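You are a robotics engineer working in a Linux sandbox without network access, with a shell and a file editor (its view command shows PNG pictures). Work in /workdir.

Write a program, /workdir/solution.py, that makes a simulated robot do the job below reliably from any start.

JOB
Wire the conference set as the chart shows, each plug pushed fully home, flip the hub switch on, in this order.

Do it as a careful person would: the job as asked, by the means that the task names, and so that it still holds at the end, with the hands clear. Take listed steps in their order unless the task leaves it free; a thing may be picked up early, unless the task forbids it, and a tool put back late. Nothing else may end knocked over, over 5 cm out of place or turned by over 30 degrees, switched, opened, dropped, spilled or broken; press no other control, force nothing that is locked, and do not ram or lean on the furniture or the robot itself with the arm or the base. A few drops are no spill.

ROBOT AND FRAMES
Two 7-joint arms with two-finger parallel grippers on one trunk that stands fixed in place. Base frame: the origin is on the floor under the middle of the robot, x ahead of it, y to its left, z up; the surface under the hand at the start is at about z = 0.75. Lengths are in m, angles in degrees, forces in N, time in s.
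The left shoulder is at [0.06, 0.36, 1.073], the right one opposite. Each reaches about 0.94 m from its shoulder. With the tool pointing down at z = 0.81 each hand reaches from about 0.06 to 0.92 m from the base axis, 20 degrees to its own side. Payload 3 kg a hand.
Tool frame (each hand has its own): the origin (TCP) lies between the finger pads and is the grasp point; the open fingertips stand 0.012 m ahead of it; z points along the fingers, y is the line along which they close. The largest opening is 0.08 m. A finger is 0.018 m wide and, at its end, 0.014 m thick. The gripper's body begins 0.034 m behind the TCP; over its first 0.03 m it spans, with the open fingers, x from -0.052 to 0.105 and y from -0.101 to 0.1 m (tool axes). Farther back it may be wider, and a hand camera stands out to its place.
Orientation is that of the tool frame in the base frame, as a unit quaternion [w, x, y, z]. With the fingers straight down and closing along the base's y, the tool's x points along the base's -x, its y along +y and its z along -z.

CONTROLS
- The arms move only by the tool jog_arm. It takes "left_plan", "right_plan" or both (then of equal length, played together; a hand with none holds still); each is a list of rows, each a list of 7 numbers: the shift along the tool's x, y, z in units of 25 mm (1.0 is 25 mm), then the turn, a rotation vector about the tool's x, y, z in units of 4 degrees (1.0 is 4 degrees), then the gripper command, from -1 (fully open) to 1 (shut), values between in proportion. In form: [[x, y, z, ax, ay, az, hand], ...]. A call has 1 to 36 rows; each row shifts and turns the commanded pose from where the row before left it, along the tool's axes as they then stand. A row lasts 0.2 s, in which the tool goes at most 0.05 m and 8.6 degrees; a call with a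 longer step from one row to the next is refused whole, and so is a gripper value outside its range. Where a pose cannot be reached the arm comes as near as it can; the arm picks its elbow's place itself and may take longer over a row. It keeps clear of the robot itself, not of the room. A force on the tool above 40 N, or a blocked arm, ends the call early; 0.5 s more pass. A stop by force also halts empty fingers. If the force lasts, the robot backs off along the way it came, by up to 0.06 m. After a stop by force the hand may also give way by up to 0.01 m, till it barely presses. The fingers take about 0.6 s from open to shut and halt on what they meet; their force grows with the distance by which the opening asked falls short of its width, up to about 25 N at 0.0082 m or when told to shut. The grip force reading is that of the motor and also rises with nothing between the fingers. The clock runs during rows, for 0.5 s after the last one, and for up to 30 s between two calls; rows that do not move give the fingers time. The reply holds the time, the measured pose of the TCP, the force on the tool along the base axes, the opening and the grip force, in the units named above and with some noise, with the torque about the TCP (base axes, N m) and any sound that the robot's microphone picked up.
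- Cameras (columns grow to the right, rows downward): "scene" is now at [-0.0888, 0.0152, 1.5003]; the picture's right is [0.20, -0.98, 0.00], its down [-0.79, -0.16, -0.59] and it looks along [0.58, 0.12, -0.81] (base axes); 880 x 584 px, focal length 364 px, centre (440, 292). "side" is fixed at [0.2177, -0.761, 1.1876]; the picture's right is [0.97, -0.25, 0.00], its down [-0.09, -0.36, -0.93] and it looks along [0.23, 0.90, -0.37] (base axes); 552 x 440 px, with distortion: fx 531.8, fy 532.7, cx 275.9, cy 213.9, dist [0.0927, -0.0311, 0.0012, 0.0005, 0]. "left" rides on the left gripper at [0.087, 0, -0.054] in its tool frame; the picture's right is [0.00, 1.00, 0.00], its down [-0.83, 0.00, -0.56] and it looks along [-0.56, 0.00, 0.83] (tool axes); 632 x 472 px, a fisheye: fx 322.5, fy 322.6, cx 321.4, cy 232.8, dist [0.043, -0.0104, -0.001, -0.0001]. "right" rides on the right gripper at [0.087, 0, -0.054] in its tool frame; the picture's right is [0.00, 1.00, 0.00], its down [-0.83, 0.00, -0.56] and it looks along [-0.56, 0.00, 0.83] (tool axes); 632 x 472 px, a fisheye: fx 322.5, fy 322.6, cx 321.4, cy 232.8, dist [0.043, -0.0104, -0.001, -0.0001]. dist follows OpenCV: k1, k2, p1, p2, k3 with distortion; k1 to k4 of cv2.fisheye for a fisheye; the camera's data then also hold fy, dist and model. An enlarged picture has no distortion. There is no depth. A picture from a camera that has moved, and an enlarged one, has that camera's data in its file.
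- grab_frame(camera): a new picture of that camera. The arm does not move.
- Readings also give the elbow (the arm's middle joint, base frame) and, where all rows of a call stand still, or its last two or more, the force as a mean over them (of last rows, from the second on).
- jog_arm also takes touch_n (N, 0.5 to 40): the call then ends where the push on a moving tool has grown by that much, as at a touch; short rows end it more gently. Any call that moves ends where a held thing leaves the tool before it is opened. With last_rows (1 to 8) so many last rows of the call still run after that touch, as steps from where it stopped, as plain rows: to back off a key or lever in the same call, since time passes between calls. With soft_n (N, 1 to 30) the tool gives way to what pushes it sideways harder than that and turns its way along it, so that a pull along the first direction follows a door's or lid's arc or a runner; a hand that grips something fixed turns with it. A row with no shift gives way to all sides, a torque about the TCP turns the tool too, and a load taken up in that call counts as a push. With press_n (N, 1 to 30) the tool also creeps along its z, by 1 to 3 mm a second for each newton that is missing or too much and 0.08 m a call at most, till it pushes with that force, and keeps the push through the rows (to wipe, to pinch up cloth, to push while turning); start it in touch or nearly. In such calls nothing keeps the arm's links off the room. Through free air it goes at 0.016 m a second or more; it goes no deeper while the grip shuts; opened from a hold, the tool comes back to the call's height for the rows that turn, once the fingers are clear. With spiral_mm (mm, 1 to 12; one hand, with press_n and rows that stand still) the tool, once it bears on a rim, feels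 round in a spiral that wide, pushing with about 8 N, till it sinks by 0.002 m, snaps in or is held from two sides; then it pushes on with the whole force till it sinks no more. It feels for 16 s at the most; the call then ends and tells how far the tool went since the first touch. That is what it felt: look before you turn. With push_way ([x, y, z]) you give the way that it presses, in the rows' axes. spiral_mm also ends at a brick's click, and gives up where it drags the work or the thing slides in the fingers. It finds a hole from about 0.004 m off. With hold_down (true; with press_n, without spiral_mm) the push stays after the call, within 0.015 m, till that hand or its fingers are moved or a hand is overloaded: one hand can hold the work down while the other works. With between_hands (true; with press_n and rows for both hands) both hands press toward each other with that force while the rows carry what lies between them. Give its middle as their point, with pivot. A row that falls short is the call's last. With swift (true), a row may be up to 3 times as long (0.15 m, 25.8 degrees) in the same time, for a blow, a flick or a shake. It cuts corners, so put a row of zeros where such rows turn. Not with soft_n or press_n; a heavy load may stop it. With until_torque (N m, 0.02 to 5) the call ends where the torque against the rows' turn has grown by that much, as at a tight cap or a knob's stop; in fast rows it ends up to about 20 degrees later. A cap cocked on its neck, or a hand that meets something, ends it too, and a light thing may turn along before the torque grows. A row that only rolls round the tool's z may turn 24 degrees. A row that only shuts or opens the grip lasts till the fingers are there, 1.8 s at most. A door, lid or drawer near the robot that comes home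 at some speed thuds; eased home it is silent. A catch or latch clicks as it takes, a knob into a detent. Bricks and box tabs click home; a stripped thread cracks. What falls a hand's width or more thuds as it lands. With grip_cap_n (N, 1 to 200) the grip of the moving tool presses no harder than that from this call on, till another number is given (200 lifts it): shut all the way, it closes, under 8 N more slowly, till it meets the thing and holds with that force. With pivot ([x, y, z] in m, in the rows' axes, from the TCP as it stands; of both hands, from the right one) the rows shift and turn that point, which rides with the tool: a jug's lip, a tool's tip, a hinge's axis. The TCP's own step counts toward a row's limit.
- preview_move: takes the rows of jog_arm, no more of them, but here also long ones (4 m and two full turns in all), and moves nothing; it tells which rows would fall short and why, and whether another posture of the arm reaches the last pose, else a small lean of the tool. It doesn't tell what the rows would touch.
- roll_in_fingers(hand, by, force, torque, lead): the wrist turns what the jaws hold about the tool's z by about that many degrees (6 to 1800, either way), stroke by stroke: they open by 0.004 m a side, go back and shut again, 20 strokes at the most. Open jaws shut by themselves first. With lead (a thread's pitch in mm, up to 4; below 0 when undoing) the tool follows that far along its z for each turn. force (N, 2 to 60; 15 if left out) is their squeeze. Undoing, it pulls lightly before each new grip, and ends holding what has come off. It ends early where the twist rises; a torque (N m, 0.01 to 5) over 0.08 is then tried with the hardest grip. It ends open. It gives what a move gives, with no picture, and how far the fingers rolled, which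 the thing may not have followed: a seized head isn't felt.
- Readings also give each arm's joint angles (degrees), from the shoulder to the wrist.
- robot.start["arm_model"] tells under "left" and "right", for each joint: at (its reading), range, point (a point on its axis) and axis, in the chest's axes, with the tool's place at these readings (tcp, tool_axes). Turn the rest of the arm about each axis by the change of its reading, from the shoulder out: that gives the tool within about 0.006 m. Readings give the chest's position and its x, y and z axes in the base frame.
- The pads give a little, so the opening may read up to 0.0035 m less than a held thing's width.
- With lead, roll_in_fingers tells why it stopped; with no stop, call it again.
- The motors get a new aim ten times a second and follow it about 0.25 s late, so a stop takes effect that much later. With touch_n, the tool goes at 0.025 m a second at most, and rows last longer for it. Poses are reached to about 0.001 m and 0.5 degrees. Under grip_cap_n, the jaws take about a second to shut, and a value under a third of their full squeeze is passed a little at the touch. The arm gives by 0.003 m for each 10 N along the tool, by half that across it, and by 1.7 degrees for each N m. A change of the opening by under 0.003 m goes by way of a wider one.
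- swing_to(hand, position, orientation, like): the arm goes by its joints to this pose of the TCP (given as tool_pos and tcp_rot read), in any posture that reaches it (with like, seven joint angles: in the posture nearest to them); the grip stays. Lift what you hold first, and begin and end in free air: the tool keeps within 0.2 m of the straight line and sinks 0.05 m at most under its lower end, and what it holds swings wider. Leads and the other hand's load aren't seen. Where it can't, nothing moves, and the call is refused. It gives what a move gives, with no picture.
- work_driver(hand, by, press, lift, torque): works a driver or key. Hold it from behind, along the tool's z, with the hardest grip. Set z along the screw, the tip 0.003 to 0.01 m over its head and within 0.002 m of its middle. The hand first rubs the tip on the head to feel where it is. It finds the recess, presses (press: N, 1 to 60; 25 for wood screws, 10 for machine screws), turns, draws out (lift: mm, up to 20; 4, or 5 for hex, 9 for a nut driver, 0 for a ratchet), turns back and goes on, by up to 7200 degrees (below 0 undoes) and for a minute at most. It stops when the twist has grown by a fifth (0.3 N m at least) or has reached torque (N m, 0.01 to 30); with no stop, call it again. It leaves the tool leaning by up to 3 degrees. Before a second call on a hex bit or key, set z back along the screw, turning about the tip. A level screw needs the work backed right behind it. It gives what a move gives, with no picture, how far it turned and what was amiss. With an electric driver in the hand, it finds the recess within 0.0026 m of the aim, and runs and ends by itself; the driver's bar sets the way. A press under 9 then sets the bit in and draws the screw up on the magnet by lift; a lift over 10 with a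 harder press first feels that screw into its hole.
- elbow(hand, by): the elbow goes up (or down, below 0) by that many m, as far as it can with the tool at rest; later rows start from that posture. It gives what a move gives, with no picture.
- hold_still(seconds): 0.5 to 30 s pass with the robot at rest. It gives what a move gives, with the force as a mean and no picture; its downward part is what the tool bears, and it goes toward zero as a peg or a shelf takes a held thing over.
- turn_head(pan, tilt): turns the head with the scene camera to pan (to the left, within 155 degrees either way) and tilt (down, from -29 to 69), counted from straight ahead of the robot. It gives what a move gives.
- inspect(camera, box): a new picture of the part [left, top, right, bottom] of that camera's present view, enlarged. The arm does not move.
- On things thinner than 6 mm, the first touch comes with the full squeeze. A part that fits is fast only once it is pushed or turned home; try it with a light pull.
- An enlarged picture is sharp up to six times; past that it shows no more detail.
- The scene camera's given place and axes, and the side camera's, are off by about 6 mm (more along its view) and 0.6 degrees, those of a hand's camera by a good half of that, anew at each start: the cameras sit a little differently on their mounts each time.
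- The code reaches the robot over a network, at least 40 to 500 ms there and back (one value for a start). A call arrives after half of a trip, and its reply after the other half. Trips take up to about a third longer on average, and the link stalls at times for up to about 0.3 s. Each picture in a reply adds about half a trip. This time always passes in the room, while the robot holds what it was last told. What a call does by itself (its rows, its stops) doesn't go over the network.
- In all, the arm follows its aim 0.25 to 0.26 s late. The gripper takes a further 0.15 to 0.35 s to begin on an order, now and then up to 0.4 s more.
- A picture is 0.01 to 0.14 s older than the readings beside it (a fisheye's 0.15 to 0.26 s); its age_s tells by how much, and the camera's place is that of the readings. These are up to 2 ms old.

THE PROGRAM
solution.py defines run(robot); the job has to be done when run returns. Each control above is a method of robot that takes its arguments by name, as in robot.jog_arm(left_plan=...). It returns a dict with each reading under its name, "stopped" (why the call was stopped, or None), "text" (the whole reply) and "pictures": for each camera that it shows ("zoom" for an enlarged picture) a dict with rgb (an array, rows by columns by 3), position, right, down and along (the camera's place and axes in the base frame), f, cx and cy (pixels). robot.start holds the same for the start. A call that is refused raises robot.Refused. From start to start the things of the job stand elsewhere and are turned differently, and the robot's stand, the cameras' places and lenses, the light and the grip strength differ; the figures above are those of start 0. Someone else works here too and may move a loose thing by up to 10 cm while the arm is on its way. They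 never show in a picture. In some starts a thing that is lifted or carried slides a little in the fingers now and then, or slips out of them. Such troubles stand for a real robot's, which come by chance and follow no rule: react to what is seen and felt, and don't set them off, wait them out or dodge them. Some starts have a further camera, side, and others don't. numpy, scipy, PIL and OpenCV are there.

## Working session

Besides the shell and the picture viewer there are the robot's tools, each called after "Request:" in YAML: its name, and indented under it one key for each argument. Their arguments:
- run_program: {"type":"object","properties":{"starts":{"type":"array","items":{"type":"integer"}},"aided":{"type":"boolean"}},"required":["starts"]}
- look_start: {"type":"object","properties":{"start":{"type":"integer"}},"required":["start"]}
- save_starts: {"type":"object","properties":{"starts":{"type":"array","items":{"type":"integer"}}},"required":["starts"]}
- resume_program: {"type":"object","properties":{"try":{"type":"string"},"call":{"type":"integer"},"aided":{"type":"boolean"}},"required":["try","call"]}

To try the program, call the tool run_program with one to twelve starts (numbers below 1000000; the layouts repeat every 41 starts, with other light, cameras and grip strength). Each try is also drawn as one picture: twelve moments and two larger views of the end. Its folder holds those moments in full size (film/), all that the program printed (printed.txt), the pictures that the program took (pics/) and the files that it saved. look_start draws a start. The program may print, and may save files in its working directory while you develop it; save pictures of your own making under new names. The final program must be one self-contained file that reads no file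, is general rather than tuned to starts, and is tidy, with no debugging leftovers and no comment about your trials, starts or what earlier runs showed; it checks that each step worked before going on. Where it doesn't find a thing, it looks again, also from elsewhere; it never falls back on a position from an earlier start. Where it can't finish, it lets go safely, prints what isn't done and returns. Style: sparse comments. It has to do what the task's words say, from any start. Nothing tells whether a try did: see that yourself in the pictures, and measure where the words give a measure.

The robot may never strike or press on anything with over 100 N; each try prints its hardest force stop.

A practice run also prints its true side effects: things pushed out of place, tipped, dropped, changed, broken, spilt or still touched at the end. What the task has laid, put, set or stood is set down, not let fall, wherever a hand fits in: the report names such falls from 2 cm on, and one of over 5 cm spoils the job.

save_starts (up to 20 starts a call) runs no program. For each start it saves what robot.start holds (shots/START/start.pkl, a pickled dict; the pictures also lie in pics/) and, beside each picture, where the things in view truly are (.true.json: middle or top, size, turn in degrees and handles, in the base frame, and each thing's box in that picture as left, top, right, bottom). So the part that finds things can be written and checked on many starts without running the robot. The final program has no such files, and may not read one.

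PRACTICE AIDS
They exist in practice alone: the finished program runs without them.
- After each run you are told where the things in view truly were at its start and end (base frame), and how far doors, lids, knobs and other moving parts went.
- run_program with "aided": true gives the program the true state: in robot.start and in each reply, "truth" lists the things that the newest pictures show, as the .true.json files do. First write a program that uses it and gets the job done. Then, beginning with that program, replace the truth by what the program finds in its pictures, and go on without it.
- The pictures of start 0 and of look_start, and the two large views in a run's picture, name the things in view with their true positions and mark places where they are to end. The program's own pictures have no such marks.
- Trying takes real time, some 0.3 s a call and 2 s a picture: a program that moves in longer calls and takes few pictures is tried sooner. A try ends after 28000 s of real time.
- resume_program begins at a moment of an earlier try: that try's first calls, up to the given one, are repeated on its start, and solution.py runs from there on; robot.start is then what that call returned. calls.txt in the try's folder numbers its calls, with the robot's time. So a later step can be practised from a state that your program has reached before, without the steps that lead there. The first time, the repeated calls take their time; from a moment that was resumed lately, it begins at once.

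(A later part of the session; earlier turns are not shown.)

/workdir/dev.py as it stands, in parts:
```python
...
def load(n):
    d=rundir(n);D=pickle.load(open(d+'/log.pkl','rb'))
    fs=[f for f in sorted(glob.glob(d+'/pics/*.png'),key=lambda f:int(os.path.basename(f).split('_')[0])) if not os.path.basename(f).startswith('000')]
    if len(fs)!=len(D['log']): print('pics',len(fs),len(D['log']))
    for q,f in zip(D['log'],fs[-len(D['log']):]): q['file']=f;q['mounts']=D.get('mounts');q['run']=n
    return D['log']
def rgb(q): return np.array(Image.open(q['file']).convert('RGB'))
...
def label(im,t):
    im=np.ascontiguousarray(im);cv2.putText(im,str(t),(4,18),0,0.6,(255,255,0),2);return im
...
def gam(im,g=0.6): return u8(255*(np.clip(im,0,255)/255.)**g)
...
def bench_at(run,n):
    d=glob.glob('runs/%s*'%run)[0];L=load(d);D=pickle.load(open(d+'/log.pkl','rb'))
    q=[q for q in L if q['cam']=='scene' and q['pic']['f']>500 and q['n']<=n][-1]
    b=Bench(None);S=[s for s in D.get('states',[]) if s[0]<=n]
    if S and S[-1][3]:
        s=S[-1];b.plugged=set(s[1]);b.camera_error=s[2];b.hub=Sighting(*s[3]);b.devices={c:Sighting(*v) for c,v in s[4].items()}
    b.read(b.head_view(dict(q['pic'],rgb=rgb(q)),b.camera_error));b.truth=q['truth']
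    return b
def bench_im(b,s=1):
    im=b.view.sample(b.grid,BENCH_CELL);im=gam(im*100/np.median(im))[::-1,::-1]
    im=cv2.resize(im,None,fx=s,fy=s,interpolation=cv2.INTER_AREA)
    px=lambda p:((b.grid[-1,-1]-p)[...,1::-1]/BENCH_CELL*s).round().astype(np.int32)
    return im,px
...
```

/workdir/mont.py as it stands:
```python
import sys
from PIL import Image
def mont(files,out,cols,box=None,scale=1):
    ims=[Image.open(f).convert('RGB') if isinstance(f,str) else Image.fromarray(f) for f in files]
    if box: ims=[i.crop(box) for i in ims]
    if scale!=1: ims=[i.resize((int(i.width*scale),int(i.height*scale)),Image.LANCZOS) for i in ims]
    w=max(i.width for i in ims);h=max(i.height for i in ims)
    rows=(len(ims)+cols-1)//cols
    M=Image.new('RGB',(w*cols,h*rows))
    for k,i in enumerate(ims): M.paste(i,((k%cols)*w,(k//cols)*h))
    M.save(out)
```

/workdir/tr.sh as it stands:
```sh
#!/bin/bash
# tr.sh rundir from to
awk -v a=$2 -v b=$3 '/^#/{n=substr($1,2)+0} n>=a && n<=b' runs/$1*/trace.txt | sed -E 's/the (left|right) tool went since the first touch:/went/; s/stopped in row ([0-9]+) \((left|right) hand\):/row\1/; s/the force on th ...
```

Request:
run_program:
  starts: [94]

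```text
start 94: the program ran to its end; ended at 646 s after 332 calls; force stops 0; side effects: none; picture: runs/029_start94/film.png
truly, at the start (base frame, m): black lead middle [0.332, 0.188, 0.753]; black plug middle [0.455, 0.251, 0.756], turned -77.0 degrees; black plug middle [0.473, 0.181, 0.756], turned -84.0 degrees; white lead middle [0.33, -0.055, 0.753]; white plug middle [0.462, -0.001, 0.755], turned -85.0 degrees; white plug middle [0.466, -0.081, 0.755], turned -80.0 degrees; red lead middle [0.384, -0.024, 0.752]; red plug middle [0.503, 0.039, 0.756], turned -87.0 degrees; red plug middle [0.53, -0.027, 0.756], turned -79.0 degrees; blue lead middle [0.369, 0.185, 0.754]; blue plug middle [0.507, 0.217, 0.756], turned -91.0 degrees; blue plug middle [0.504, 0.146, 0.756], turned -92.0 degrees; green lead middle [0.332, -0.185, 0.752]; green plug middle [0.468, -0.224, 0.756], turned -121.0 degrees; green plug middle [0.431, -0.286, 0.756], turned -121.0 degrees; hub switch middle [0.617, -0.042, 0.814], slid to 0.0 (shut 0.0, open 0.012)
truly, at the end (base frame, m): black lead middle [0.467, 0.255, 0.767]; black plug middle [0.575, 0.09, 0.782], turned 87.0 degrees; black plug middle [0.579, 0.41, 0.782], turned 90.0 degrees; white lead middle [0.452, 0.182, 0.766]; white plug middle [0.575, 0.312, 0.782], turned -83.0 degrees; white plug middle [0.573, 0.052, 0.783], turned -93.0 degrees; red lead middle [0.443, 0.095, 0.763]; red plug middle [0.581, 0.172, 0.782], turned -89.0 degrees; red plug middle [0.573, 0.014, 0.782], turned -93.0 degrees; blue lead middle [0.442, -0.093, 0.763]; blue plug middle [0.571, -0.024, 0.782], turned -93.0 degrees; blue plug middle [0.581, -0.175, 0.782], turned -91.0 degrees; green lead middle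 [0.448, -0.192, 0.764]; green plug middle [0.568, -0.062, 0.782], turned -93.0 degrees; green plug middle [0.574, -0.314, 0.782], turned -86.0 degrees; hub switch middle [0.618, -0.054, 0.814], slid to 0.012 (shut 0.0, open 0.012)
truly, parts that move: hub switch slides from 0 (shut) to 12 (open) mm: 0 at the start, 0 to 12 on the way, 12 at the end
19:red in | 35:red in | 58:pull-blu 69:blu in | 85:blu in | fetch_block 136:pull-bla 147:bla in | 162:bla in | 185:pull-whi 192:whi- 203:whi in | REFUSED 210 swing_to it found no way there; nothing moved
216:whi- 222:whi- 237:pull-whi 247:whi in | 262:gre~relay lay_down 276:gre in | 291:gre in | bla56/0.1 whi82/0.9 red88/0.3 bla48/0.3 whi79/0.1 red87/0.2 blu87/0.2 gre82/-0.0 blu88/0.1 gre82/-0.1 All ten plugs are home and the hub is switched on.
clock 645.5 calls 331
```

```bash
cd /workdir && cat > sc.py <<'E'
from dev import *
r=sys.argv[1];L=load(glob.glob('runs/%s*'%r)[0])
ns=[q['n'] for q in L if q['cam']=='scene' and q['pic']['f']>500]
lo,hi=(int(sys.argv[2]),int(sys.argv[3])) if len(sys.argv)>2 else (0,9999)
ims=[]
for n in ns:
    if lo<=n<=hi:
        b=bench_at(r,n);im,px=bench_im(b,0.7);ims.append(label(im[:,30:-60],n))
mont(ims,'v/a.png',4)
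E
python sc.py 029; ./tr.sh 029 186 247
```

```text
#186 401.4 l rest [ 449.6 364.3 1219.9] F [0.1, -0.6, -0.6] w 0.0195 [ 0 -30 0 127 0 84 -1] e360 
#187 402.6 r rise [280.5 80.8 975.8] F [0.3, -0.4, 0.2] w 0.07 
#188 404.9 r rest [ 449.8 -336. 1219.9] F [0.3, 0.3, 0.9] w 0.07 [ 1 -30 2 127 1 84 3] e-359 
 > bench 189 plugged 6 empty 6 [0, 2, 0, 0, 2]
 > best_grip white hub Grip(l [469. 129.] yaw 31 p0 roll 0 style (False, 0, 0) hold [-18. 0. 7.3])
#190 408.7 l hover [468.9 128.8 979.8] F [-0.3, 0.2, 0.2] w 0.0195 [ 29 -6 1 140 0 46 61] e336 [ 29 -6 0 140 0 46 60]
#191 410.0 l hover [468.5 130.4 842.6] F [-0.1, 0.2, 0.8] w 0.0272 [ 28 12 1 144 -1 24 61] e288 
 > fit_plug white S([472.1 134.4] 35.5 0.65)
 > best_grip white hub None
 > pick_up white hub None
#193 411.5 l rise [468.8 129.3 979.5] F [-0.4, -0.2, -0.5] w 0.0272 
#194 413.8 l rest [ 450.2 364.6 1220.5] F [0.3, -0.2, 0.2] w 0.0272 [ 0 -30 -1 127 0 84 0] e361 
 > bench 195 plugged 6 empty 6 [0, 2, 0, 0, 2]
 > best_grip white device Grip(r [452. 209.] yaw 28 p25 roll 0 style (False, 25, 0) hold [-30. 0. 9.5])
#196 418.2 l make_room [ 600.5 364.3 1370. ] F [-0.7, 0.0, 0.1] w 0.0272 
#197 421.3 r hover [452.2 209.9 979.8] F [-0.1, -0.2, -0.2] w 0.07 [ 84 25 -29 111 -2 26 33] e-167 [ 86 25 -31 111 0 26 32]
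#198 422.7 r hover [453.1 208.3 844.3] F [0.5, -0.3, -0.1] w 0.0273 [ 79 39 -23 110 2 12 34] e-114 
 > fit_plug white S([465.1 216.8] 28.0 0.60)
 > best_grip white device Grip(r [451. 209.] yaw 28 p25 roll 0 style (False, 25, 0) hold [-30. 0. 9.5])
#200 425.0 r set_fingers [451.4 208.9 780.4] F [0.3, -0.5, -1.1] w 0.0273 
#201 427.2 r set_fingers [450.8 209.4 765.5] F [0.7, 0.1, -0.2] w 0.0273 
#202 428.4 r pick_up [450.9 209.4 765.7] F [0.1, -0.2, -0.1] w 0.0163 
#203 430.5 r pick_up [450.9 209.5 825.3] F [-0.4, -0.4, -0.2] w 0.0163 
 > pick_up white device Grip(r [451. 209.] yaw 28 p25 roll 0 style (False, 25, 0) hold [-30. 0. 10.7])
#204 432.3 r sight_socket [511.2 261.1 884. ] F [-0.4, 0.3, -0.3] w 0.0163 [ 84 52 -36 83 9 38 57] e-75 
 > find_socket white S([575.6 306.2] 8.5 1.00)
#206 435.0 r push_in [531.8 299.3 793.1] F [-1.0, -0.3, -0.6] w 0.0163 
#207 439.5 r push_in [559.6 308.8 792.5] F [-1.2, 1.5, -0.3] w 0.0163 heard: snap touch
 > push_in True
#208 440.5 r let_go [559.7 308.7 792.5] F [0.5, -0.3, 0.1] w 0.0242 
#209 442.9 r let_go [515.8 302.3 978.7] F [-0.4, -0.4, 0.0] w 0.0242 
#210 445.3 l rest [ 449.1 364. 1219.9] F [-0.9, -0.4, 0.7] w 0.0272 [ 0 -31 0 127 0 84 0] e357 
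 > refused swing_to it found no way there; nothing moved
#211 447.7 r rest [ 482.6 -16.9 1099.3] F [0.6, 0.5, -0.5] w 0.0242 [ 38 -7 3 125 -8 52 41] e-330 
#212 449.6 r rest [ 449.7 -335.9 1220. ] F [0.1, -0.1, 0.5] w 0.0242 [ 1 -30 2 127 1 84 3] e-357 
 > bench 213 plugged 7 empty 5 [0, 1, 0, 0, 2]
 > best_grip white hub Grip(l [469. 129.] yaw 31 p0 roll 0 style (False, 0, 0) hold [-18. 0. 7.3])
#214 453.6 l hover [469.1 129.5 980. ] F [0.6, -0.4, -0.5] w 0.0272 [ 28 -6 2 140 0 46 60] e335 [ 29 -6 0 140 0 46 60]
#215 455.0 l hover [469. 128.5 841.9] F [-0.6, -0.5, 0.6] w 0.0272 [ 27 12 2 143 -1 24 61] e290 
 > fit_plug white S([471.1 134.4] 35.5 0.65)
 > best_grip white hub None
 > pick_up white hub None
#217 456.5 l rise [470.3 129.7 978.8] F [0.9, -0.9, -0.4] w 0.0272 
#218 458.6 l rest [ 450.1 365. 1220. ] F [0.7, 0.0, 0.6] w 0.0272 [ 0 -30 0 127 0 84 -1] e358 
 > bench 219 plugged 7 empty 5 [0, 1, 0, 0, 2]
 > best_grip white hub Grip(l [471. 131.] yaw 31 p0 roll 0 style (False, 0, 0) hold [-18. 0. 7.3])
#220 462.5 l hover [470.2 130.8 980.1] F [1.0, 0.5, -0.2] w 0.0272 [ 27 -6 2 140 0 46 60] e331 [ 29 -6 0 140 0 46 60]
#221 463.9 l hover [470.2 131.8 843. ] F [0.1, -0.1, -0.1] w 0.0272 [ 26 12 2 143 -1 25 61] e290 
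 > fit_plug white S([471.5 135.1] 35.0 0.64)
 > best_grip white hub None
 > pick_up white hub None
#223 465.4 l rise [470.2 131.7 979.3] F [0.4, -0.1, -0.2] w 0.0272 
#224 467.6 l rest [ 449.5 364.9 1220.3] F [-0.4, -0.1, -0.1] w 0.0272 [ 0 -30 0 127 0 84 0] e361 
 > bench 225 plugged 7 empty 5 [0, 1, 0, 0, 2]
 > best_tow white Tow(l [(416, 107, 763, 11), (402, 109, 784, 11), (402, 123, 826, 11), (480, 259, 873, 0), (431, 259, 780, 0)])
#226 471.1 l hover [415.8 106.9 979.8] F [0.5, 0.0, 0.0] w 0.0272 [ 10 -12 25 146 7 46 41] e325 [ 9 -13 27 146 8 46 40]
#227 472.5 l hover [415. 106.9 843.4] F [0.3, 0.1, -0.1] w 0.0143 [ 9 9 24 150 -10 22 53] e306 
 > fit_cable white S([415.7 106.5] 7.8 0.90)
#229 474.3 l set_fingers [415.8 106.7 778.8] F [0.7, -0.9, -0.7] w 0.0143 
#230 477.6 l set_fingers [415.3 106.5 762.3] F [-0.2, 0.2, 0.6] w 0.0145 touch
#231 478.3 l set_fingers [415.4 106.4 762.3] F [-0.2, 1.5, -0.1] w 0.0143 
#232 479.5 l pull_out [415.4 106.4 762.3] F [0.1, 1.1, 0.4] w 0.0028 
#233 487.2 l pull_out [454.3 214. 856.8] F [1.0, 0.0, 0.0] w 0.0028 
#234 490.0 l pull_out [480.5 259.2 871.5] F [0.1, 0.8, -1.0] w 0.0028 
#235 493.5 l pull_out [430.7 259.2 779.2] F [-0.5, 1.0, -0.3] w 0.0028 
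#236 495.1 l pull_out [430.7 259.5 779.2] F [-0.1, 0.3, -0.2] w 0.0697 
#237 496.2 l pull_out [430.5 259.5 818.6] F [0.6, 0.3, 0.6] w 0.0697 
 > pull_out white True
#238 497.6 l rise [430.4 260.1 977.5] F [-0.3, 0.7, -0.6] w 0.0697 
#239 499.2 l rest [ 449.6 364.5 1220.1] F [0.8, -0.5, 0.1] w 0.0697 [ 0 -30 0 127 0 84 -1] e361 
 > bench 240 plugged 7 empty 5 [0, 1, 0, 0, 2]
 > best_grip white hub Grip(l [487. 257.] yaw 6 p0 roll 0 style (False, 0, 0) hold [-18. 0. 7.3])
#241 502.6 l hover [486.5 257. 979.9] F [-0.2, -0.5, -0.1] w 0.0697 [ 12 -11 1 146 0 46 19] e354 [ 14 -11 0 146 0 45 20]
#242 504.5 l hover [484.4 256.5 841.6] F [-0.3, -0.4, -0.3] w 0.0263 [ 12 8 1 150 0 22 20] e330 
 > fit_plug white S([489.2 256.2] 5.5 0.56)
 > best_grip white hub Grip(l [485. 256.] yaw 6 p0 roll 0 style (False, 0, 0) hold [-18. 0. 7.3])
#244 506.8 l set_fingers [484.6 255.6 778.3] F [-0.7, -0.7, 1.4] w 0.0263 
#245 509.0 l set_fingers [485.2 255.8 763.9] F [0.6, -0.8, 0.8] w 0.0263 
#246 510.1 l pick_up [485.2 255.8 763.9] F [-0.8, -0.7, 0.4] w 0.0166 
#247 511.7 l pick_up [485.4 255. 825.5] F [0.4, 0.8, 0.1] w 0.0166 
 > pick_up white hub Grip(l [485. 256.] yaw 6 p0 roll 0 style (False, 0, 0) hold [-18. 0. 8.6])
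```

View /workdir/v/a.png

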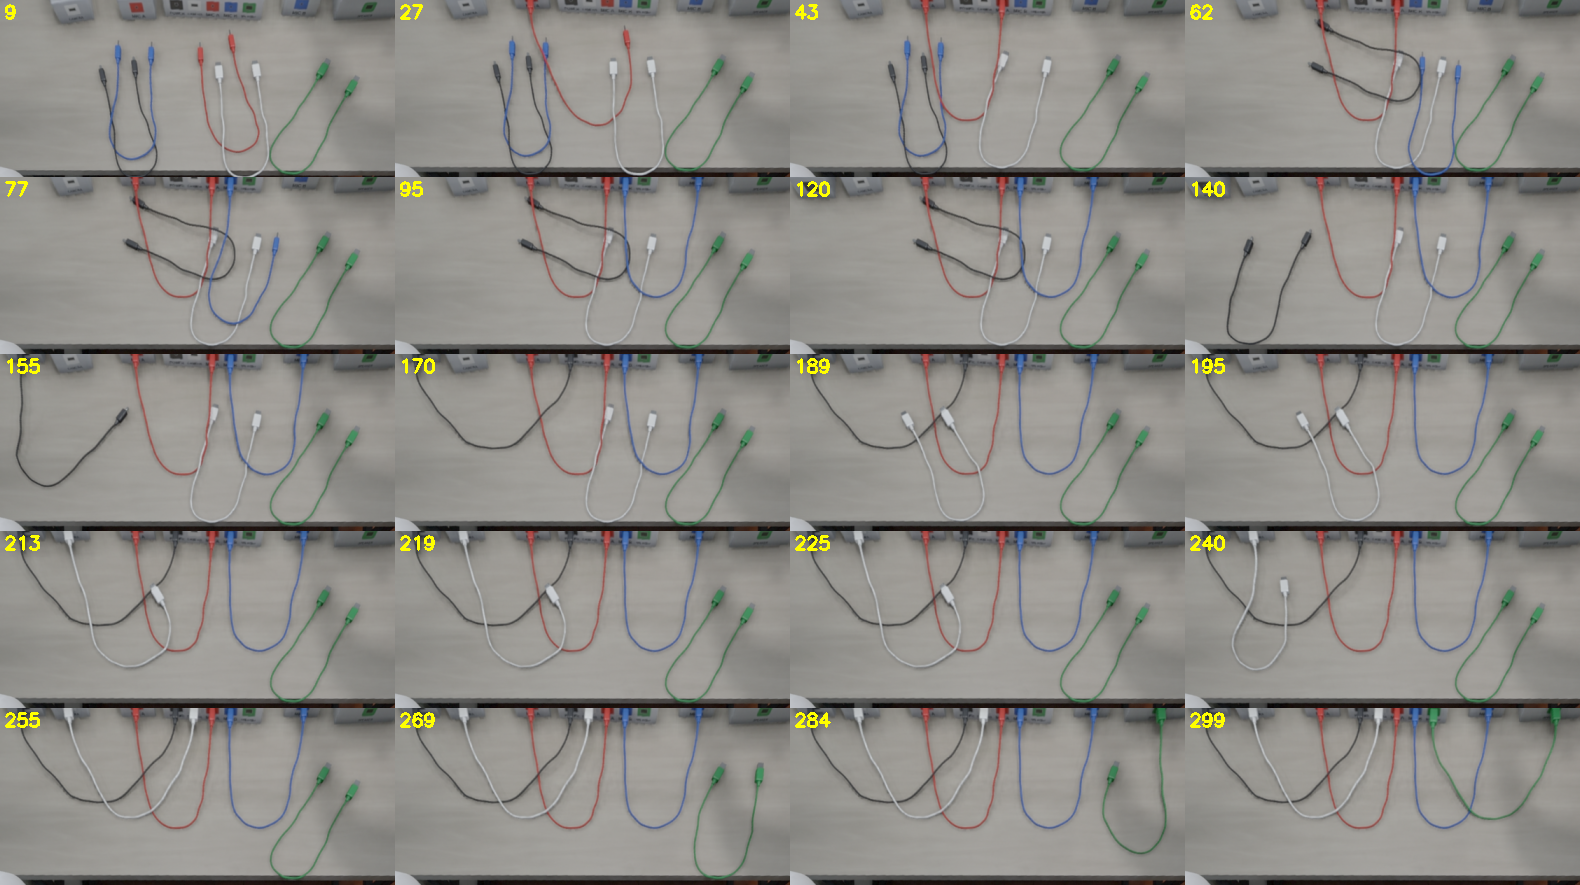

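Request:
run_program:
  starts: [91,86]

```text
start 91: the program ran to its end; ended at 499 s after 235 calls; force stops 0; side effects: none; picture: runs/030_start91/film.png
truly, at the start (base frame, m): black lead middle [0.326, 0.382, 0.752]; black plug middle [0.466, 0.383, 0.756], turned -104.0 degrees; black plug middle [0.448, 0.313, 0.756], turned -104.0 degrees; white lead middle [0.275, -0.092, 0.752]; white plug middle [0.384, -0.013, 0.755], turned -67.0 degrees; white plug middle [0.419, -0.076, 0.755], turned -70.0 degrees; red lead middle [0.341, -0.025, 0.754]; red plug middle [0.456, 0.023, 0.756], turned -87.0 degrees; red plug middle [0.497, -0.041, 0.756], turned -83.0 degrees; blue lead middle [0.383, 0.075, 0.752]; blue plug middle [0.502, 0.152, 0.756], turned -71.0 degrees; blue plug middle [0.524, 0.084, 0.756], turned -72.0 degrees; green lead middle [0.362, -0.305, 0.752]; green plug middle [0.503, -0.303, 0.756], turned -104.0 degrees; green plug middle [0.486, -0.373, 0.756], turned -104.0 degrees; hub switch middle [0.629, -0.041, 0.814], slid to 0.0 (shut 0.0, open 0.012)
truly, at the end (base frame, m): black lead middle [0.465, 0.242, 0.765]; black plug middle [0.574, 0.408, 0.782], turned -78.0 degrees; black plug middle [0.579, 0.088, 0.782], turned -90.0 degrees; white lead middle [0.454, 0.174, 0.765]; white plug middle [0.579, 0.283, 0.782], turned -89.0 degrees; white plug middle [0.579, 0.05, 0.782], turned -90.0 degrees; red lead middle [0.448, 0.095, 0.762]; red plug middle [0.581, 0.187, 0.782], turned -91.0 degrees; red plug middle [0.581, 0.012, 0.782], turned -90.0 degrees; blue lead middle [0.446, -0.094, 0.764]; blue plug middle [0.581, -0.026, 0.782], turned -90.0 degrees; blue plug middle [0.581, -0.147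, 0.782], turned -91.0 degrees; green lead middle [0.453, -0.188, 0.763]; green plug middle [0.581, -0.063, 0.782], turned -90.0 degrees; green plug middle [0.574, -0.308, 0.782], turned -83.0 degrees; hub switch middle [0.63, -0.054, 0.814], slid to 0.012 (shut 0.0, open 0.012)
truly, parts that move: hub switch slides from 0 (shut) to 12 (open) mm: 0 at the start, 0 to 12 on the way, 12 at the end
18:red in | 34:red in | 49:bla in | 65:bla in | 88:pull-whi 99:whi in | 114:whi in | 129:gre in | 144:gre in | 167:pull-blu 179:blu in | 195:blu in | bla46/0.4 whi87/0.3 red89/0.3 bla48/-0.0 whi83/0.2 red90/0.1 blu89/0.1 gre86/0.2 blu89/0.3 gre81/0.0 All ten plugs are home and the hub is switched on.
clock 499.0 calls 235

start 86: the program ran to its end; ended at 633 s after 342 calls; force stops 0; side effects: none; picture: runs/030_start86/film.png
truly, at the start (base frame, m): black lead middle [0.324, 0.32, 0.752]; black plug middle [0.441, 0.396, 0.756], turned -72.0 degrees; black plug middle [0.464, 0.328, 0.756], turned -72.0 degrees; white lead middle [0.37, -0.131, 0.752]; white plug middle [0.507, -0.085, 0.755], turned -85.0 degrees; white plug middle [0.501, -0.155, 0.755], turned -88.0 degrees; red lead middle [0.345, -0.03, 0.752]; red plug middle [0.473, 0.027, 0.756], turned -78.0 degrees; red plug middle [0.486, -0.04, 0.756], turned -82.0 degrees; blue lead middle [0.382, 0.173, 0.752]; blue plug middle [0.514, 0.224, 0.756], turned -83.0 degrees; blue plug middle [0.522, 0.153, 0.756], turned -83.0 degrees; green lead middle [0.299, -0.299, 0.752]; green plug middle [0.438, -0.272, 0.756], turned -94.0 degrees; green plug middle [0.433, -0.344, 0.756], turned -94.0 degrees; hub switch middle [0.613, -0.033, 0.814], slid to 0.0 (shut 0.0, open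 0.012)
truly, at the end (base frame, m): black lead middle [0.455, 0.231, 0.764]; black plug middle [0.569, 0.384, 0.782], turned -70.0 degrees; black plug middle [0.579, 0.103, 0.782], turned -91.0 degrees; white lead middle [0.453, 0.184, 0.766]; white plug middle [0.579, 0.298, 0.782], turned -90.0 degrees; white plug middle [0.579, 0.064, 0.782], turned -91.0 degrees; red lead middle [0.447, 0.108, 0.763]; red plug middle [0.58, 0.198, 0.782], turned -87.0 degrees; red plug middle [0.581, 0.026, 0.782], turned -90.0 degrees; blue lead middle [0.404, -0.142, 0.76]; blue plug middle [0.457, -0.011, 0.763], turned -55.0 degrees; blue plug middle [0.58, -0.165, 0.782], turned -88.0 degrees; green lead middle [0.453, -0.169, 0.763]; green plug middle [0.581, -0.05, 0.782], turned -90.0 degrees; green plug middle [0.579, -0.29, 0.782], turned -93.0 degrees; hub switch middle [0.63, -0.028, 0.814], slid to 0.0 (shut 0.0, open 0.012)
truly, parts that move: hub switch slides from 0 (shut) to 12 (open) mm: 0 at the start, 0 to 0 on the way, 0 at the end
19:red in | 34:red in | 49:bla in | 64:bla in | 80:whi in | 97:whi .in | push_by_boot 121:gre in | 137:gre in | 162:pull-blu 173:blu in | 191:blu .FAIL | ......FAIL | lay_down 248:blu .FAIL | ......FAIL | lay_down 306:blu- 317:blu- 331:pull-blu 342:blu- ABORT
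clock 632.6 calls 342
```

```bash
cd /workdir && python sc.py 030_start86 130 999; ./tr.sh 030_start86 92 110;  ./tr.sh 030_start86 182 232
```

```text
#93 165.9 r make_room [ 499.9 -477.6 1370.3] F [-0.7, 0.1, -1.0] w 0.0302 
#94 167.7 l set_fingers [483.3 -79.2 783.2] F [0.3, -0.6, 0.0] w 0.0271 
#95 169.9 l set_fingers [483.6 -79.3 768.2] F [0.3, 0.2, 0.0] w 0.0271 
#96 171.3 l pick_up [483.6 -79.4 768.5] F [-0.4, 0.2, 0.9] w 0.0161 
#97 174.7 l pick_up [484.5 -79.7 825. ] F [0.4, -0.9, 0.8] w 0.0161 
 > pick_up white hub Grip(l [484. -79.] yaw -70 p8 roll 8 style (False, 8, 0) hold [-22. 0. 12.])
#98 177.5 l sight_socket [509.6 105.4 876.5] F [0.3, -1.0, -0.4] w 0.0161 [ 53 13 -22 139 1 22 31] e264 
 > find_socket white S([575.5 58.2] 1.3 0.98)
#100 180.3 l push_in [539.6 56.9 794.4] F [0.1, 0.1, 0.4] w 0.0161 
#101 182.5 l push_in [545.6 57.6 793.3] F [0.2, -0.4, -0.2] w 0.0161 touch
#102 184.4 l push_in [552.8 58. 794.3] F [4.4, 0.1, -1.1] w 0.016 touch
#103 186.1 l pin_is_in [551.5 58. 796.2] F [-1.4, 0.2, 1.0] w 0.0162 touch
#104 186.9 l pin_is_in [551.5 58. 796.1] F [-5.1, 1.5, 3.9] w 0.0162 
 > pin_is_in True
 > push_in True
#105 188.5 l push_by_boot [551.5 58.1 796.1] F [0.9, 0.5, 0.0] w 0.0227 
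#106 189.7 l push_by_boot [531.2 57.2 784.7] F [-0.3, 0.2, 0.7] w 0.0227 
#107 190.9 l push_by_boot [531.2 57.2 784.8] F [1.1, -0.3, 0.3] w 0.0066 
#108 193.0 l push_by_boot [536.1 58.2 784. ] F [2.7, 1.0, 0.1] w 0.0066 heard: snap touch
 > push_by_boot None
#109 194.2 l let_go [535.6 57.5 785. ] F [0.0, 0.2, -0.3] w 0.0246 
#110 196.6 l let_go [491.1 56.8 981.2] F [-0.2, -0.4, -1.4] w 0.0246 
#182 357.8 r hover [436.7 -64.7 980.1] F [-0.5, 0.1, 0.0] w 0.0195 [ 25 -5 13 138 1 46 74] e-318 [ 29 -5 9 139 1 46 74]
#183 359.2 r hover [434.8 -64. 842.8] F [-0.3, -0.7, -0.5] w 0.0225 [ 30 13 8 142 -4 26 78] e-274 
 > fit_plug blue S([439.5 -68.7] -38.0 0.87)
 > best_grip blue hub Grip(r [427. -59.] yaw -38 p25 roll 0 style (False, 25, 0) hold [-30. 0. 8.5])
#185 360.9 r rise [435.3 -64.6 980.2] F [-0.4, -0.2, 0.6] w 0.0225 
#186 363.5 r hover [427.1 -59.3 980.1] F [-1.2, -0.3, -0.4] w 0.0225 [-29 -20 74 142 -8 40 89] e-249 [-29 -20 74 142 -8 40 89]
#187 364.9 r hover [426.6 -59. 844.8] F [-0.2, -0.1, 1.1] w 0.0225 [-71 -28 119 144 -2 21 92] e-163 
#188 366.7 r set_fingers [427.1 -58.7 780.7] F [-0.6, 0.0, 0.1] w 0.0225 
#189 368.9 r set_fingers [427.4 -58.4 766. ] F [-0.4, -0.2, -0.6] w 0.0225 
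#190 370.1 r pick_up [427.4 -58.5 766. ] F [-0.2, 0.4, -0.6] w 0.0113 
#191 372.7 r pick_up [427.5 -58.3 825.3] F [0.7, -0.6, -0.3] w 0.0113 
 > pick_up blue hub Grip(r [427. -58.] yaw -38 p25 roll 0 style (False, 25, 0) hold [-30. 0. 9.9])
#192 374.5 r sight_socket [511.6 -60.3 884.4] F [0.0, 0.0, -0.3] w 0.0113 [-100 -18 134 141 -20 6 57] e-217 
 > find_socket blue S([577.3 -16.7] 0.9 0.97)
#194 377.2 r push_in [528.3 -17.7 792.5] F [-0.4, 0.7, -0.4] w 0.0113 
#195 380.7 r push_in [545.9 -17.4 790.9] F [-0.6, -0.2, -0.6] w 0.0113 touch
#196 382.1 r push_in [546.4 -17.2 791.3] F [-0.3, -1.4, 0.7] w 0.0113 touch
#197 384.3 r pin_is_in [545.3 -17. 797.9] F [-0.2, -0.2, -0.6] w 0.0113 
#198 385.4 r pin_is_in [545.9 -17. 792.2] F [-0.2, 0.1, -1.4] w 0.0113 
 > pin_is_in False
#199 387.0 r push_in [524.6 -16.9 792.3] F [-0.4, 0.3, -0.3] w 0.0113 
#200 388.2 r push_in [513.4 -17.8 831.6] F [-0.5, -0.7, 0.5] w 0.0113 
 > push_in False
#201 390.0 r sight_socket [512.2 -62.1 885.4] F [0.0, 0.2, -0.6] w 0.0113 [-96 -19 131 142 -14 5 53] e-211 
 > find_socket blue S([588.2 -17.6] 4.2 0.98)
#203 392.8 r push_in [539.2 -21. 793.1] F [0.4, -0.1, -0.4] w 0.0113 
#204 395.1 r push_in [546.7 -20.6 791.8] F [-1.3, 0.3, 0.4] w 0.0113 touch
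#205 396.7 r push_in [547.2 -20.4 791.6] F [-2.0, -0.4, -0.2] w 0.0113 touch
#206 398.9 r pin_is_in [546.1 -20.1 797.5] F [0.1, -0.5, -0.6] w 0.0113 
#207 400.1 r pin_is_in [547.2 -20.5 792.2] F [0.2, -1.1, 0.0] w 0.0113 
 > pin_is_in False
#208 401.6 r push_in [542.3 -21.3 795.2] F [0.1, 0.4, 0.3] w 0.0113 
#209 403.8 r push_in [548.1 -20.4 795. ] F [0.4, -0.1, 0.8] w 0.0113 touch
#210 405.3 r push_in [549. -20.2 795.1] F [-1.1, 0.4, 0.6] w 0.0114 touch
#211 407.5 r pin_is_in [547.6 -20.2 801.7] F [-0.3, -0.1, -0.9] w 0.0113 
#212 408.7 r pin_is_in [548.9 -20.3 795.2] F [-0.3, -0.6, 0.8] w 0.0113 
 > pin_is_in False
#213 410.3 r push_in [543.6 -23.5 793. ] F [0.0, 0.0, 0.1] w 0.0113 
#214 412.6 r push_in [549.9 -22.2 791.6] F [0.3, 0.2, -0.6] w 0.0113 touch
#215 414.1 r push_in [550.3 -21.8 792.6] F [0.1, 0.9, 0.2] w 0.0113 touch
#216 416.2 r pin_is_in [549. -22.3 799. ] F [-0.1, 0.4, 0.3] w 0.0113 
#217 417.4 r pin_is_in [549.9 -22.5 792.6] F [0.0, -0.5, -0.1] w 0.0113 
 > pin_is_in False
#218 419.0 r push_in [544.6 -19.6 792.6] F [-0.4, 0.7, -1.2] w 0.0113 
#219 421.3 r push_in [551.8 -17.3 792.6] F [0.2, -0.3, -1.1] w 0.0113 touch
#220 422.9 r push_in [552.9 -17.8 792.5] F [-0.6, -0.2, 0.2] w 0.0113 touch
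#221 425.1 r pin_is_in [551.2 -18.1 798.6] F [-0.7, -0.3, -0.7] w 0.0113 
#222 426.3 r pin_is_in [552.2 -17.7 792.1] F [-0.4, -0.6, -0.2] w 0.0113 
 > pin_is_in False
#223 427.9 r push_in [547.1 -20.8 789.5] F [-0.7, 0.4, -0.1] w 0.0113 
#224 430.4 r push_in [555.8 -19.7 788.1] F [0.1, -0.1, 0.1] w 0.0113 touch
#225 432.2 r push_in [558.2 -18.6 786.9] F [-0.1, 0.2, 0.5] w 0.0113 touch
#226 434.4 r pin_is_in [556.9 -18.8 792.1] F [0.9, -0.1, -0.2] w 0.0113 
#227 435.6 r pin_is_in [557.6 -18.6 786. ] F [0.6, -0.6, -0.6] w 0.0113 
 > pin_is_in False
#228 437.1 r push_in [552.3 -20.8 797.6] F [0.1, -0.7, -0.1] w 0.0113 
#229 440.1 r push_in [567.4 -18.6 797.7] F [0.1, 0.3, -0.1] w 0.0114 touch
#230 441.8 r push_in [569.1 -18.3 798.1] F [-0.9, 0.6, 0.0] w 0.0114 touch
#231 443.9 r pin_is_in [567.6 -19.4 804.1] F [0.6, -0.6, 0.4] w 0.0114 
#232 445.1 r pin_is_in [568.4 -19.4 798.7] F [-2.9, -1.8, 2.2] w 0.0114 
 > pin_is_in False
```

View /workdir/v/a.png

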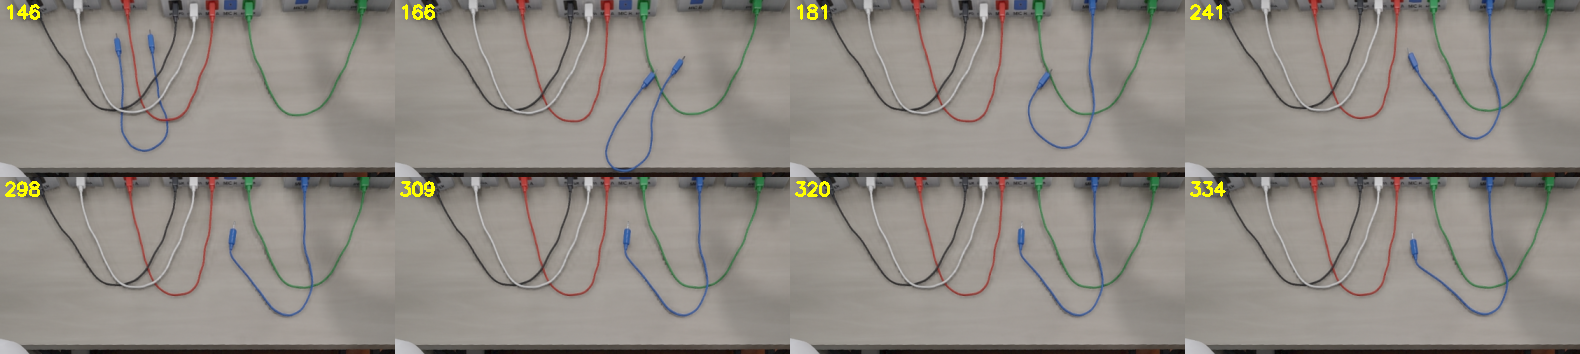

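```bash
cd /workdir && cat > hv.py <<'E'
from dev import *
L=load(glob.glob('runs/%s*'%sys.argv[1])[0]);lo,hi=int(sys.argv[2]),int(sys.argv[3]);w=int(sys.argv[4]) if len(sys.argv)>4 else 380
Q=[q for q in L if q['cam']!='scene' and lo<=q['n']<=hi]
mont([label(cv2.resize(gam(rgb(q)),(w,int(w*rgb(q).shape[0]/rgb(q).shape[1])),interpolation=cv2.INTER_AREA),'%s %s'%(q['n'],q['tag'])) for q in Q],'v/a.png',1560//w)
E
python hv.py 030_start86 182 342; ./tr.sh 030_start86 233 262; ./tr.sh 030_start86 288 308;  ./tr.sh 030_start86 87 93
```

```text
#233 446.7 r push_in [547. -20.5 798.7] F [-0.1, -0.2, -0.2] w 0.0114 
#234 447.9 r push_in [536.8 -21.8 837.7] F [0.2, 0.4, -1.1] w 0.0114 
 > push_in False
#235 449.7 r lay_down [459.7 -19. 785.2] F [0.2, 0.6, 0.4] w 0.0114 
#236 451.6 r lay_down [459.7 -17.7 774.3] F [1.4, 1.2, 2.3] w 0.0114 touch
#237 452.8 r lay_down [459.3 -17.9 773.6] F [-1.0, -0.1, 0.5] w 0.0226 
#238 454.0 r lay_down [459.1 -18.9 813.2] F [0.6, 0.2, -0.5] w 0.0226 
 > lay_down None
#239 455.4 r rise [460.2 -20.1 978. ] F [0.6, 0.2, -0.8] w 0.0226 
#240 458.4 r rest [ 449.9 -329.9 1220.2] F [-0.3, -0.5, 0.1] w 0.0226 [ 1 -30 3 127 1 84 3] e-356 
 > bench 241 plugged 9 empty 2 [0, 0, 0, 1, 0]
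 > best_grip blue hub Grip(r [476. -6.] yaw 24 p0 roll 0 style (False, 0, 0) hold [-18. 0. 6.3])
#242 462.0 r hover [476.7 -6.1 979.8] F [-0.5, -0.7, -0.1] w 0.0226 [ 42 6 -2 125 0 49 17] e-285 [ 42 6 -1 125 0 49 16]
#243 463.4 r hover [476. -6.3 842.8] F [0.6, 0.4, 0.1] w 0.0226 [ 41 21 -1 128 0 31 16] e-237 
 > fit_plug blue S([480.3 -5.5] 27.5 0.86)
 > best_grip blue hub Grip(r [477. -7.] yaw 28 p0 roll 0 style (False, 0, 0) hold [-18. 0. 6.3])
#245 465.9 r set_fingers [477.1 -7.5 778.1] F [-0.1, 0.7, -0.2] w 0.0226 
#246 468.1 r set_fingers [476.6 -7.4 763.9] F [0.2, -0.8, -0.1] w 0.0226 
#247 469.2 r pick_up [476.5 -7.4 763.7] F [-0.7, -0.3, 0.8] w 0.0116 
#248 471.4 r pick_up [477. -7.7 825. ] F [-0.5, -0.3, -0.1] w 0.0116 
 > pick_up blue hub Grip(r [476. -7.] yaw 28 p0 roll 0 style (False, 0, 0) hold [-18. 0. 7.6])
#249 473.2 r sight_socket [527.9 -55.4 872. ] F [0.9, 0.1, -0.5] w 0.0116 [ 39 19 -6 126 4 35 31] e-251 
 > find_socket blue S([592.3 -11.5] -0.1 0.99)
#251 476.0 r push_in [554.8 -11.4 790. ] F [0.1, 0.4, -0.6] w 0.0116 
#252 478.6 r push_in [564.8 -11.1 789.6] F [-1.8, -0.9, 1.2] w 0.0116 touch
#253 480.2 r push_in [565.9 -11. 789.5] F [-0.3, -0.1, -0.1] w 0.0116 touch
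#254 482.4 r pin_is_in [565.1 -11.3 795.4] F [-1.1, -0.5, -0.2] w 0.0116 
#255 483.6 r pin_is_in [565.3 -11.2 789.1] F [-0.2, 0.9, -1.1] w 0.0116 
 > pin_is_in False
#256 485.2 r push_in [543.6 -11.3 789.6] F [0.0, 0.0, -0.2] w 0.0116 
#257 486.4 r push_in [533.5 -11.6 829.5] F [-0.4, -0.4, -0.4] w 0.0116 
 > push_in False
#258 488.2 r sight_socket [527.9 -56.3 872. ] F [0.9, -0.1, -0.3] w 0.0116 [ 40 19 -7 126 4 35 30] e-252 
 > find_socket blue S([593.2 -11.3] 0.0 0.99)
#260 490.9 r push_in [555.4 -11.5 789. ] F [-0.6, 0.5, 0.1] w 0.0116 
#261 493.6 r push_in [567.5 -11.3 789.9] F [0.7, 0.1, 0.6] w 0.0116 touch
#262 495.4 r push_in [568.7 -11.8 789.4] F [0.3, -0.5, -0.9] w 0.0117 touch
#288 541.2 r pin_is_in [583. -11.5 801.5] F [0.6, -0.2, 0.2] w 0.0117 
#289 542.4 r pin_is_in [583.4 -11.3 795.4] F [-2.3, 0.6, 1.3] w 0.0116 
 > pin_is_in False
#290 544.0 r push_in [562.2 -11.4 795.9] F [0.0, 0.3, 0.3] w 0.0116 
#291 545.2 r push_in [551.3 -11.2 834.9] F [0.3, -0.3, 0.3] w 0.0116 
 > push_in False
#292 547.2 r lay_down [459.9 -10.9 786.4] F [0.5, -1.3, 1.2] w 0.0116 
#293 548.5 r lay_down [460.6 -10.3 782.9] F [0.9, 0.3, 3.3] w 0.0117 touch
#294 549.7 r lay_down [459.8 -11.3 781.8] F [0.4, -0.4, 0.8] w 0.0218 
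#295 550.9 r lay_down [460.3 -11.1 821.3] F [-0.3, -0.2, 0.1] w 0.0218 
 > lay_down None
#296 552.3 r rise [459.8 -11.2 979.7] F [0.2, -1.0, -0.1] w 0.0218 
#297 554.3 r rest [ 449.6 -323.8 1220.4] F [0.4, -0.7, 0.4] w 0.0218 [ 2 -30 3 126 2 84 4] e-356 
 > bench 298 plugged 9 empty 2 [0, 0, 0, 1, 0]
 > best_grip blue hub Grip(r [474. -14.] yaw -9 p8 roll 0 style (False, 8, 0) hold [-22. 0. 7.3])
#299 558.2 r hover [473.2 -13.8 980.3] F [0.1, -1.1, 0.9] w 0.0218 [ 39 3 2 131 -9 41 57] e-296 [ 47 3 -6 131 -9 41 56]
#300 559.6 r hover [473.9 -14.1 843.5] F [0.3, 0.2, 0.1] w 0.0218 [ 45 19 -5 133 -12 23 60] e-236 
 > fit_plug blue S([478.6 -15.3] -6.0 0.63)
 > best_grip blue hub Grip(r [471. -14.] yaw -6 p8 roll 0 style (False, 8, 0) hold [-22. 0. 7.3])
#302 562.0 r set_fingers [471. -14.4 779.4] F [0.2, -0.5, -0.7] w 0.0218 
#303 564.2 r set_fingers [471.1 -14.4 764.4] F [-0.7, 1.2, -0.4] w 0.0218 
#304 565.4 r pick_up [471. -14.3 764.4] F [-0.2, 0.4, 0.2] w 0.0157 
#305 566.9 r pick_up [471. -14.4 764.3] F [-0.4, 0.0, 0.3] w 0.0215 
#306 568.0 r pick_up [471.2 -14.2 804.2] F [-0.7, 0.9, 0.3] w 0.0215 
 > pick_up blue hub None
#307 569.4 r rise [471.3 -14.4 978.6] F [-0.3, -0.3, -0.9] w 0.0215 
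#308 571.6 r rest [ 450. -321.9 1220.2] F [0.3, 0.5, 0.1] w 0.0215 [ 2 -30 3 126 1 84 4] e-359 
 > bench 309 plugged 9 empty 2 [0, 0, 0, 1, 0]
 > best_grip blue hub Grip(l [478. -13.] yaw -6 p0 roll 0 style (True, 0, 0) hold [-18. 0. 6.3])
#87 156.1 l rest [ 449.6 372.4 1220.4] F [-0.3, -0.2, -0.1] w 0.0242 [ 0 -30 -1 127 -1 84 -1] e361 
#88 158.0 r rest [ 450.4 -327.7 1219.9] F [0.0, 0.2, -0.3] w 0.0302 [ 1 -30 3 126 1 84 3] e-357 
 > bench 89 plugged 5 empty 6 [0, 1, 0, 2, 2]
 > best_grip white hub Grip(l [484. -78.] yaw -65 p8 roll 8 style (False, 8, 0) hold [-22. 0. 10.4])
#90 162.0 l hover [484. -77.9 979. ] F [0.4, -0.4, 0.2] w 0.0242 [ 50 12 -3 120 -7 38 -13] e252 [ 51 12 -5 120 -7 38 -14]
#91 163.4 l hover [483.6 -77.7 847.2] F [0.2, 0.1, 0.5] w 0.0271 [ 49 26 -3 122 -10 22 -10] e200 
 > fit_plug white S([487.6 -86.3] -70.5 0.73)
 > best_grip white hub Grip(l [483. -79.] yaw -70 p8 roll 8 style (False, 8, 0) hold [-22. 0. 10.4])
#93 165.9 r make_room [ 499.9 -477.6 1370.3] F [-0.7, 0.1, -1.0] w 0.0302 
```

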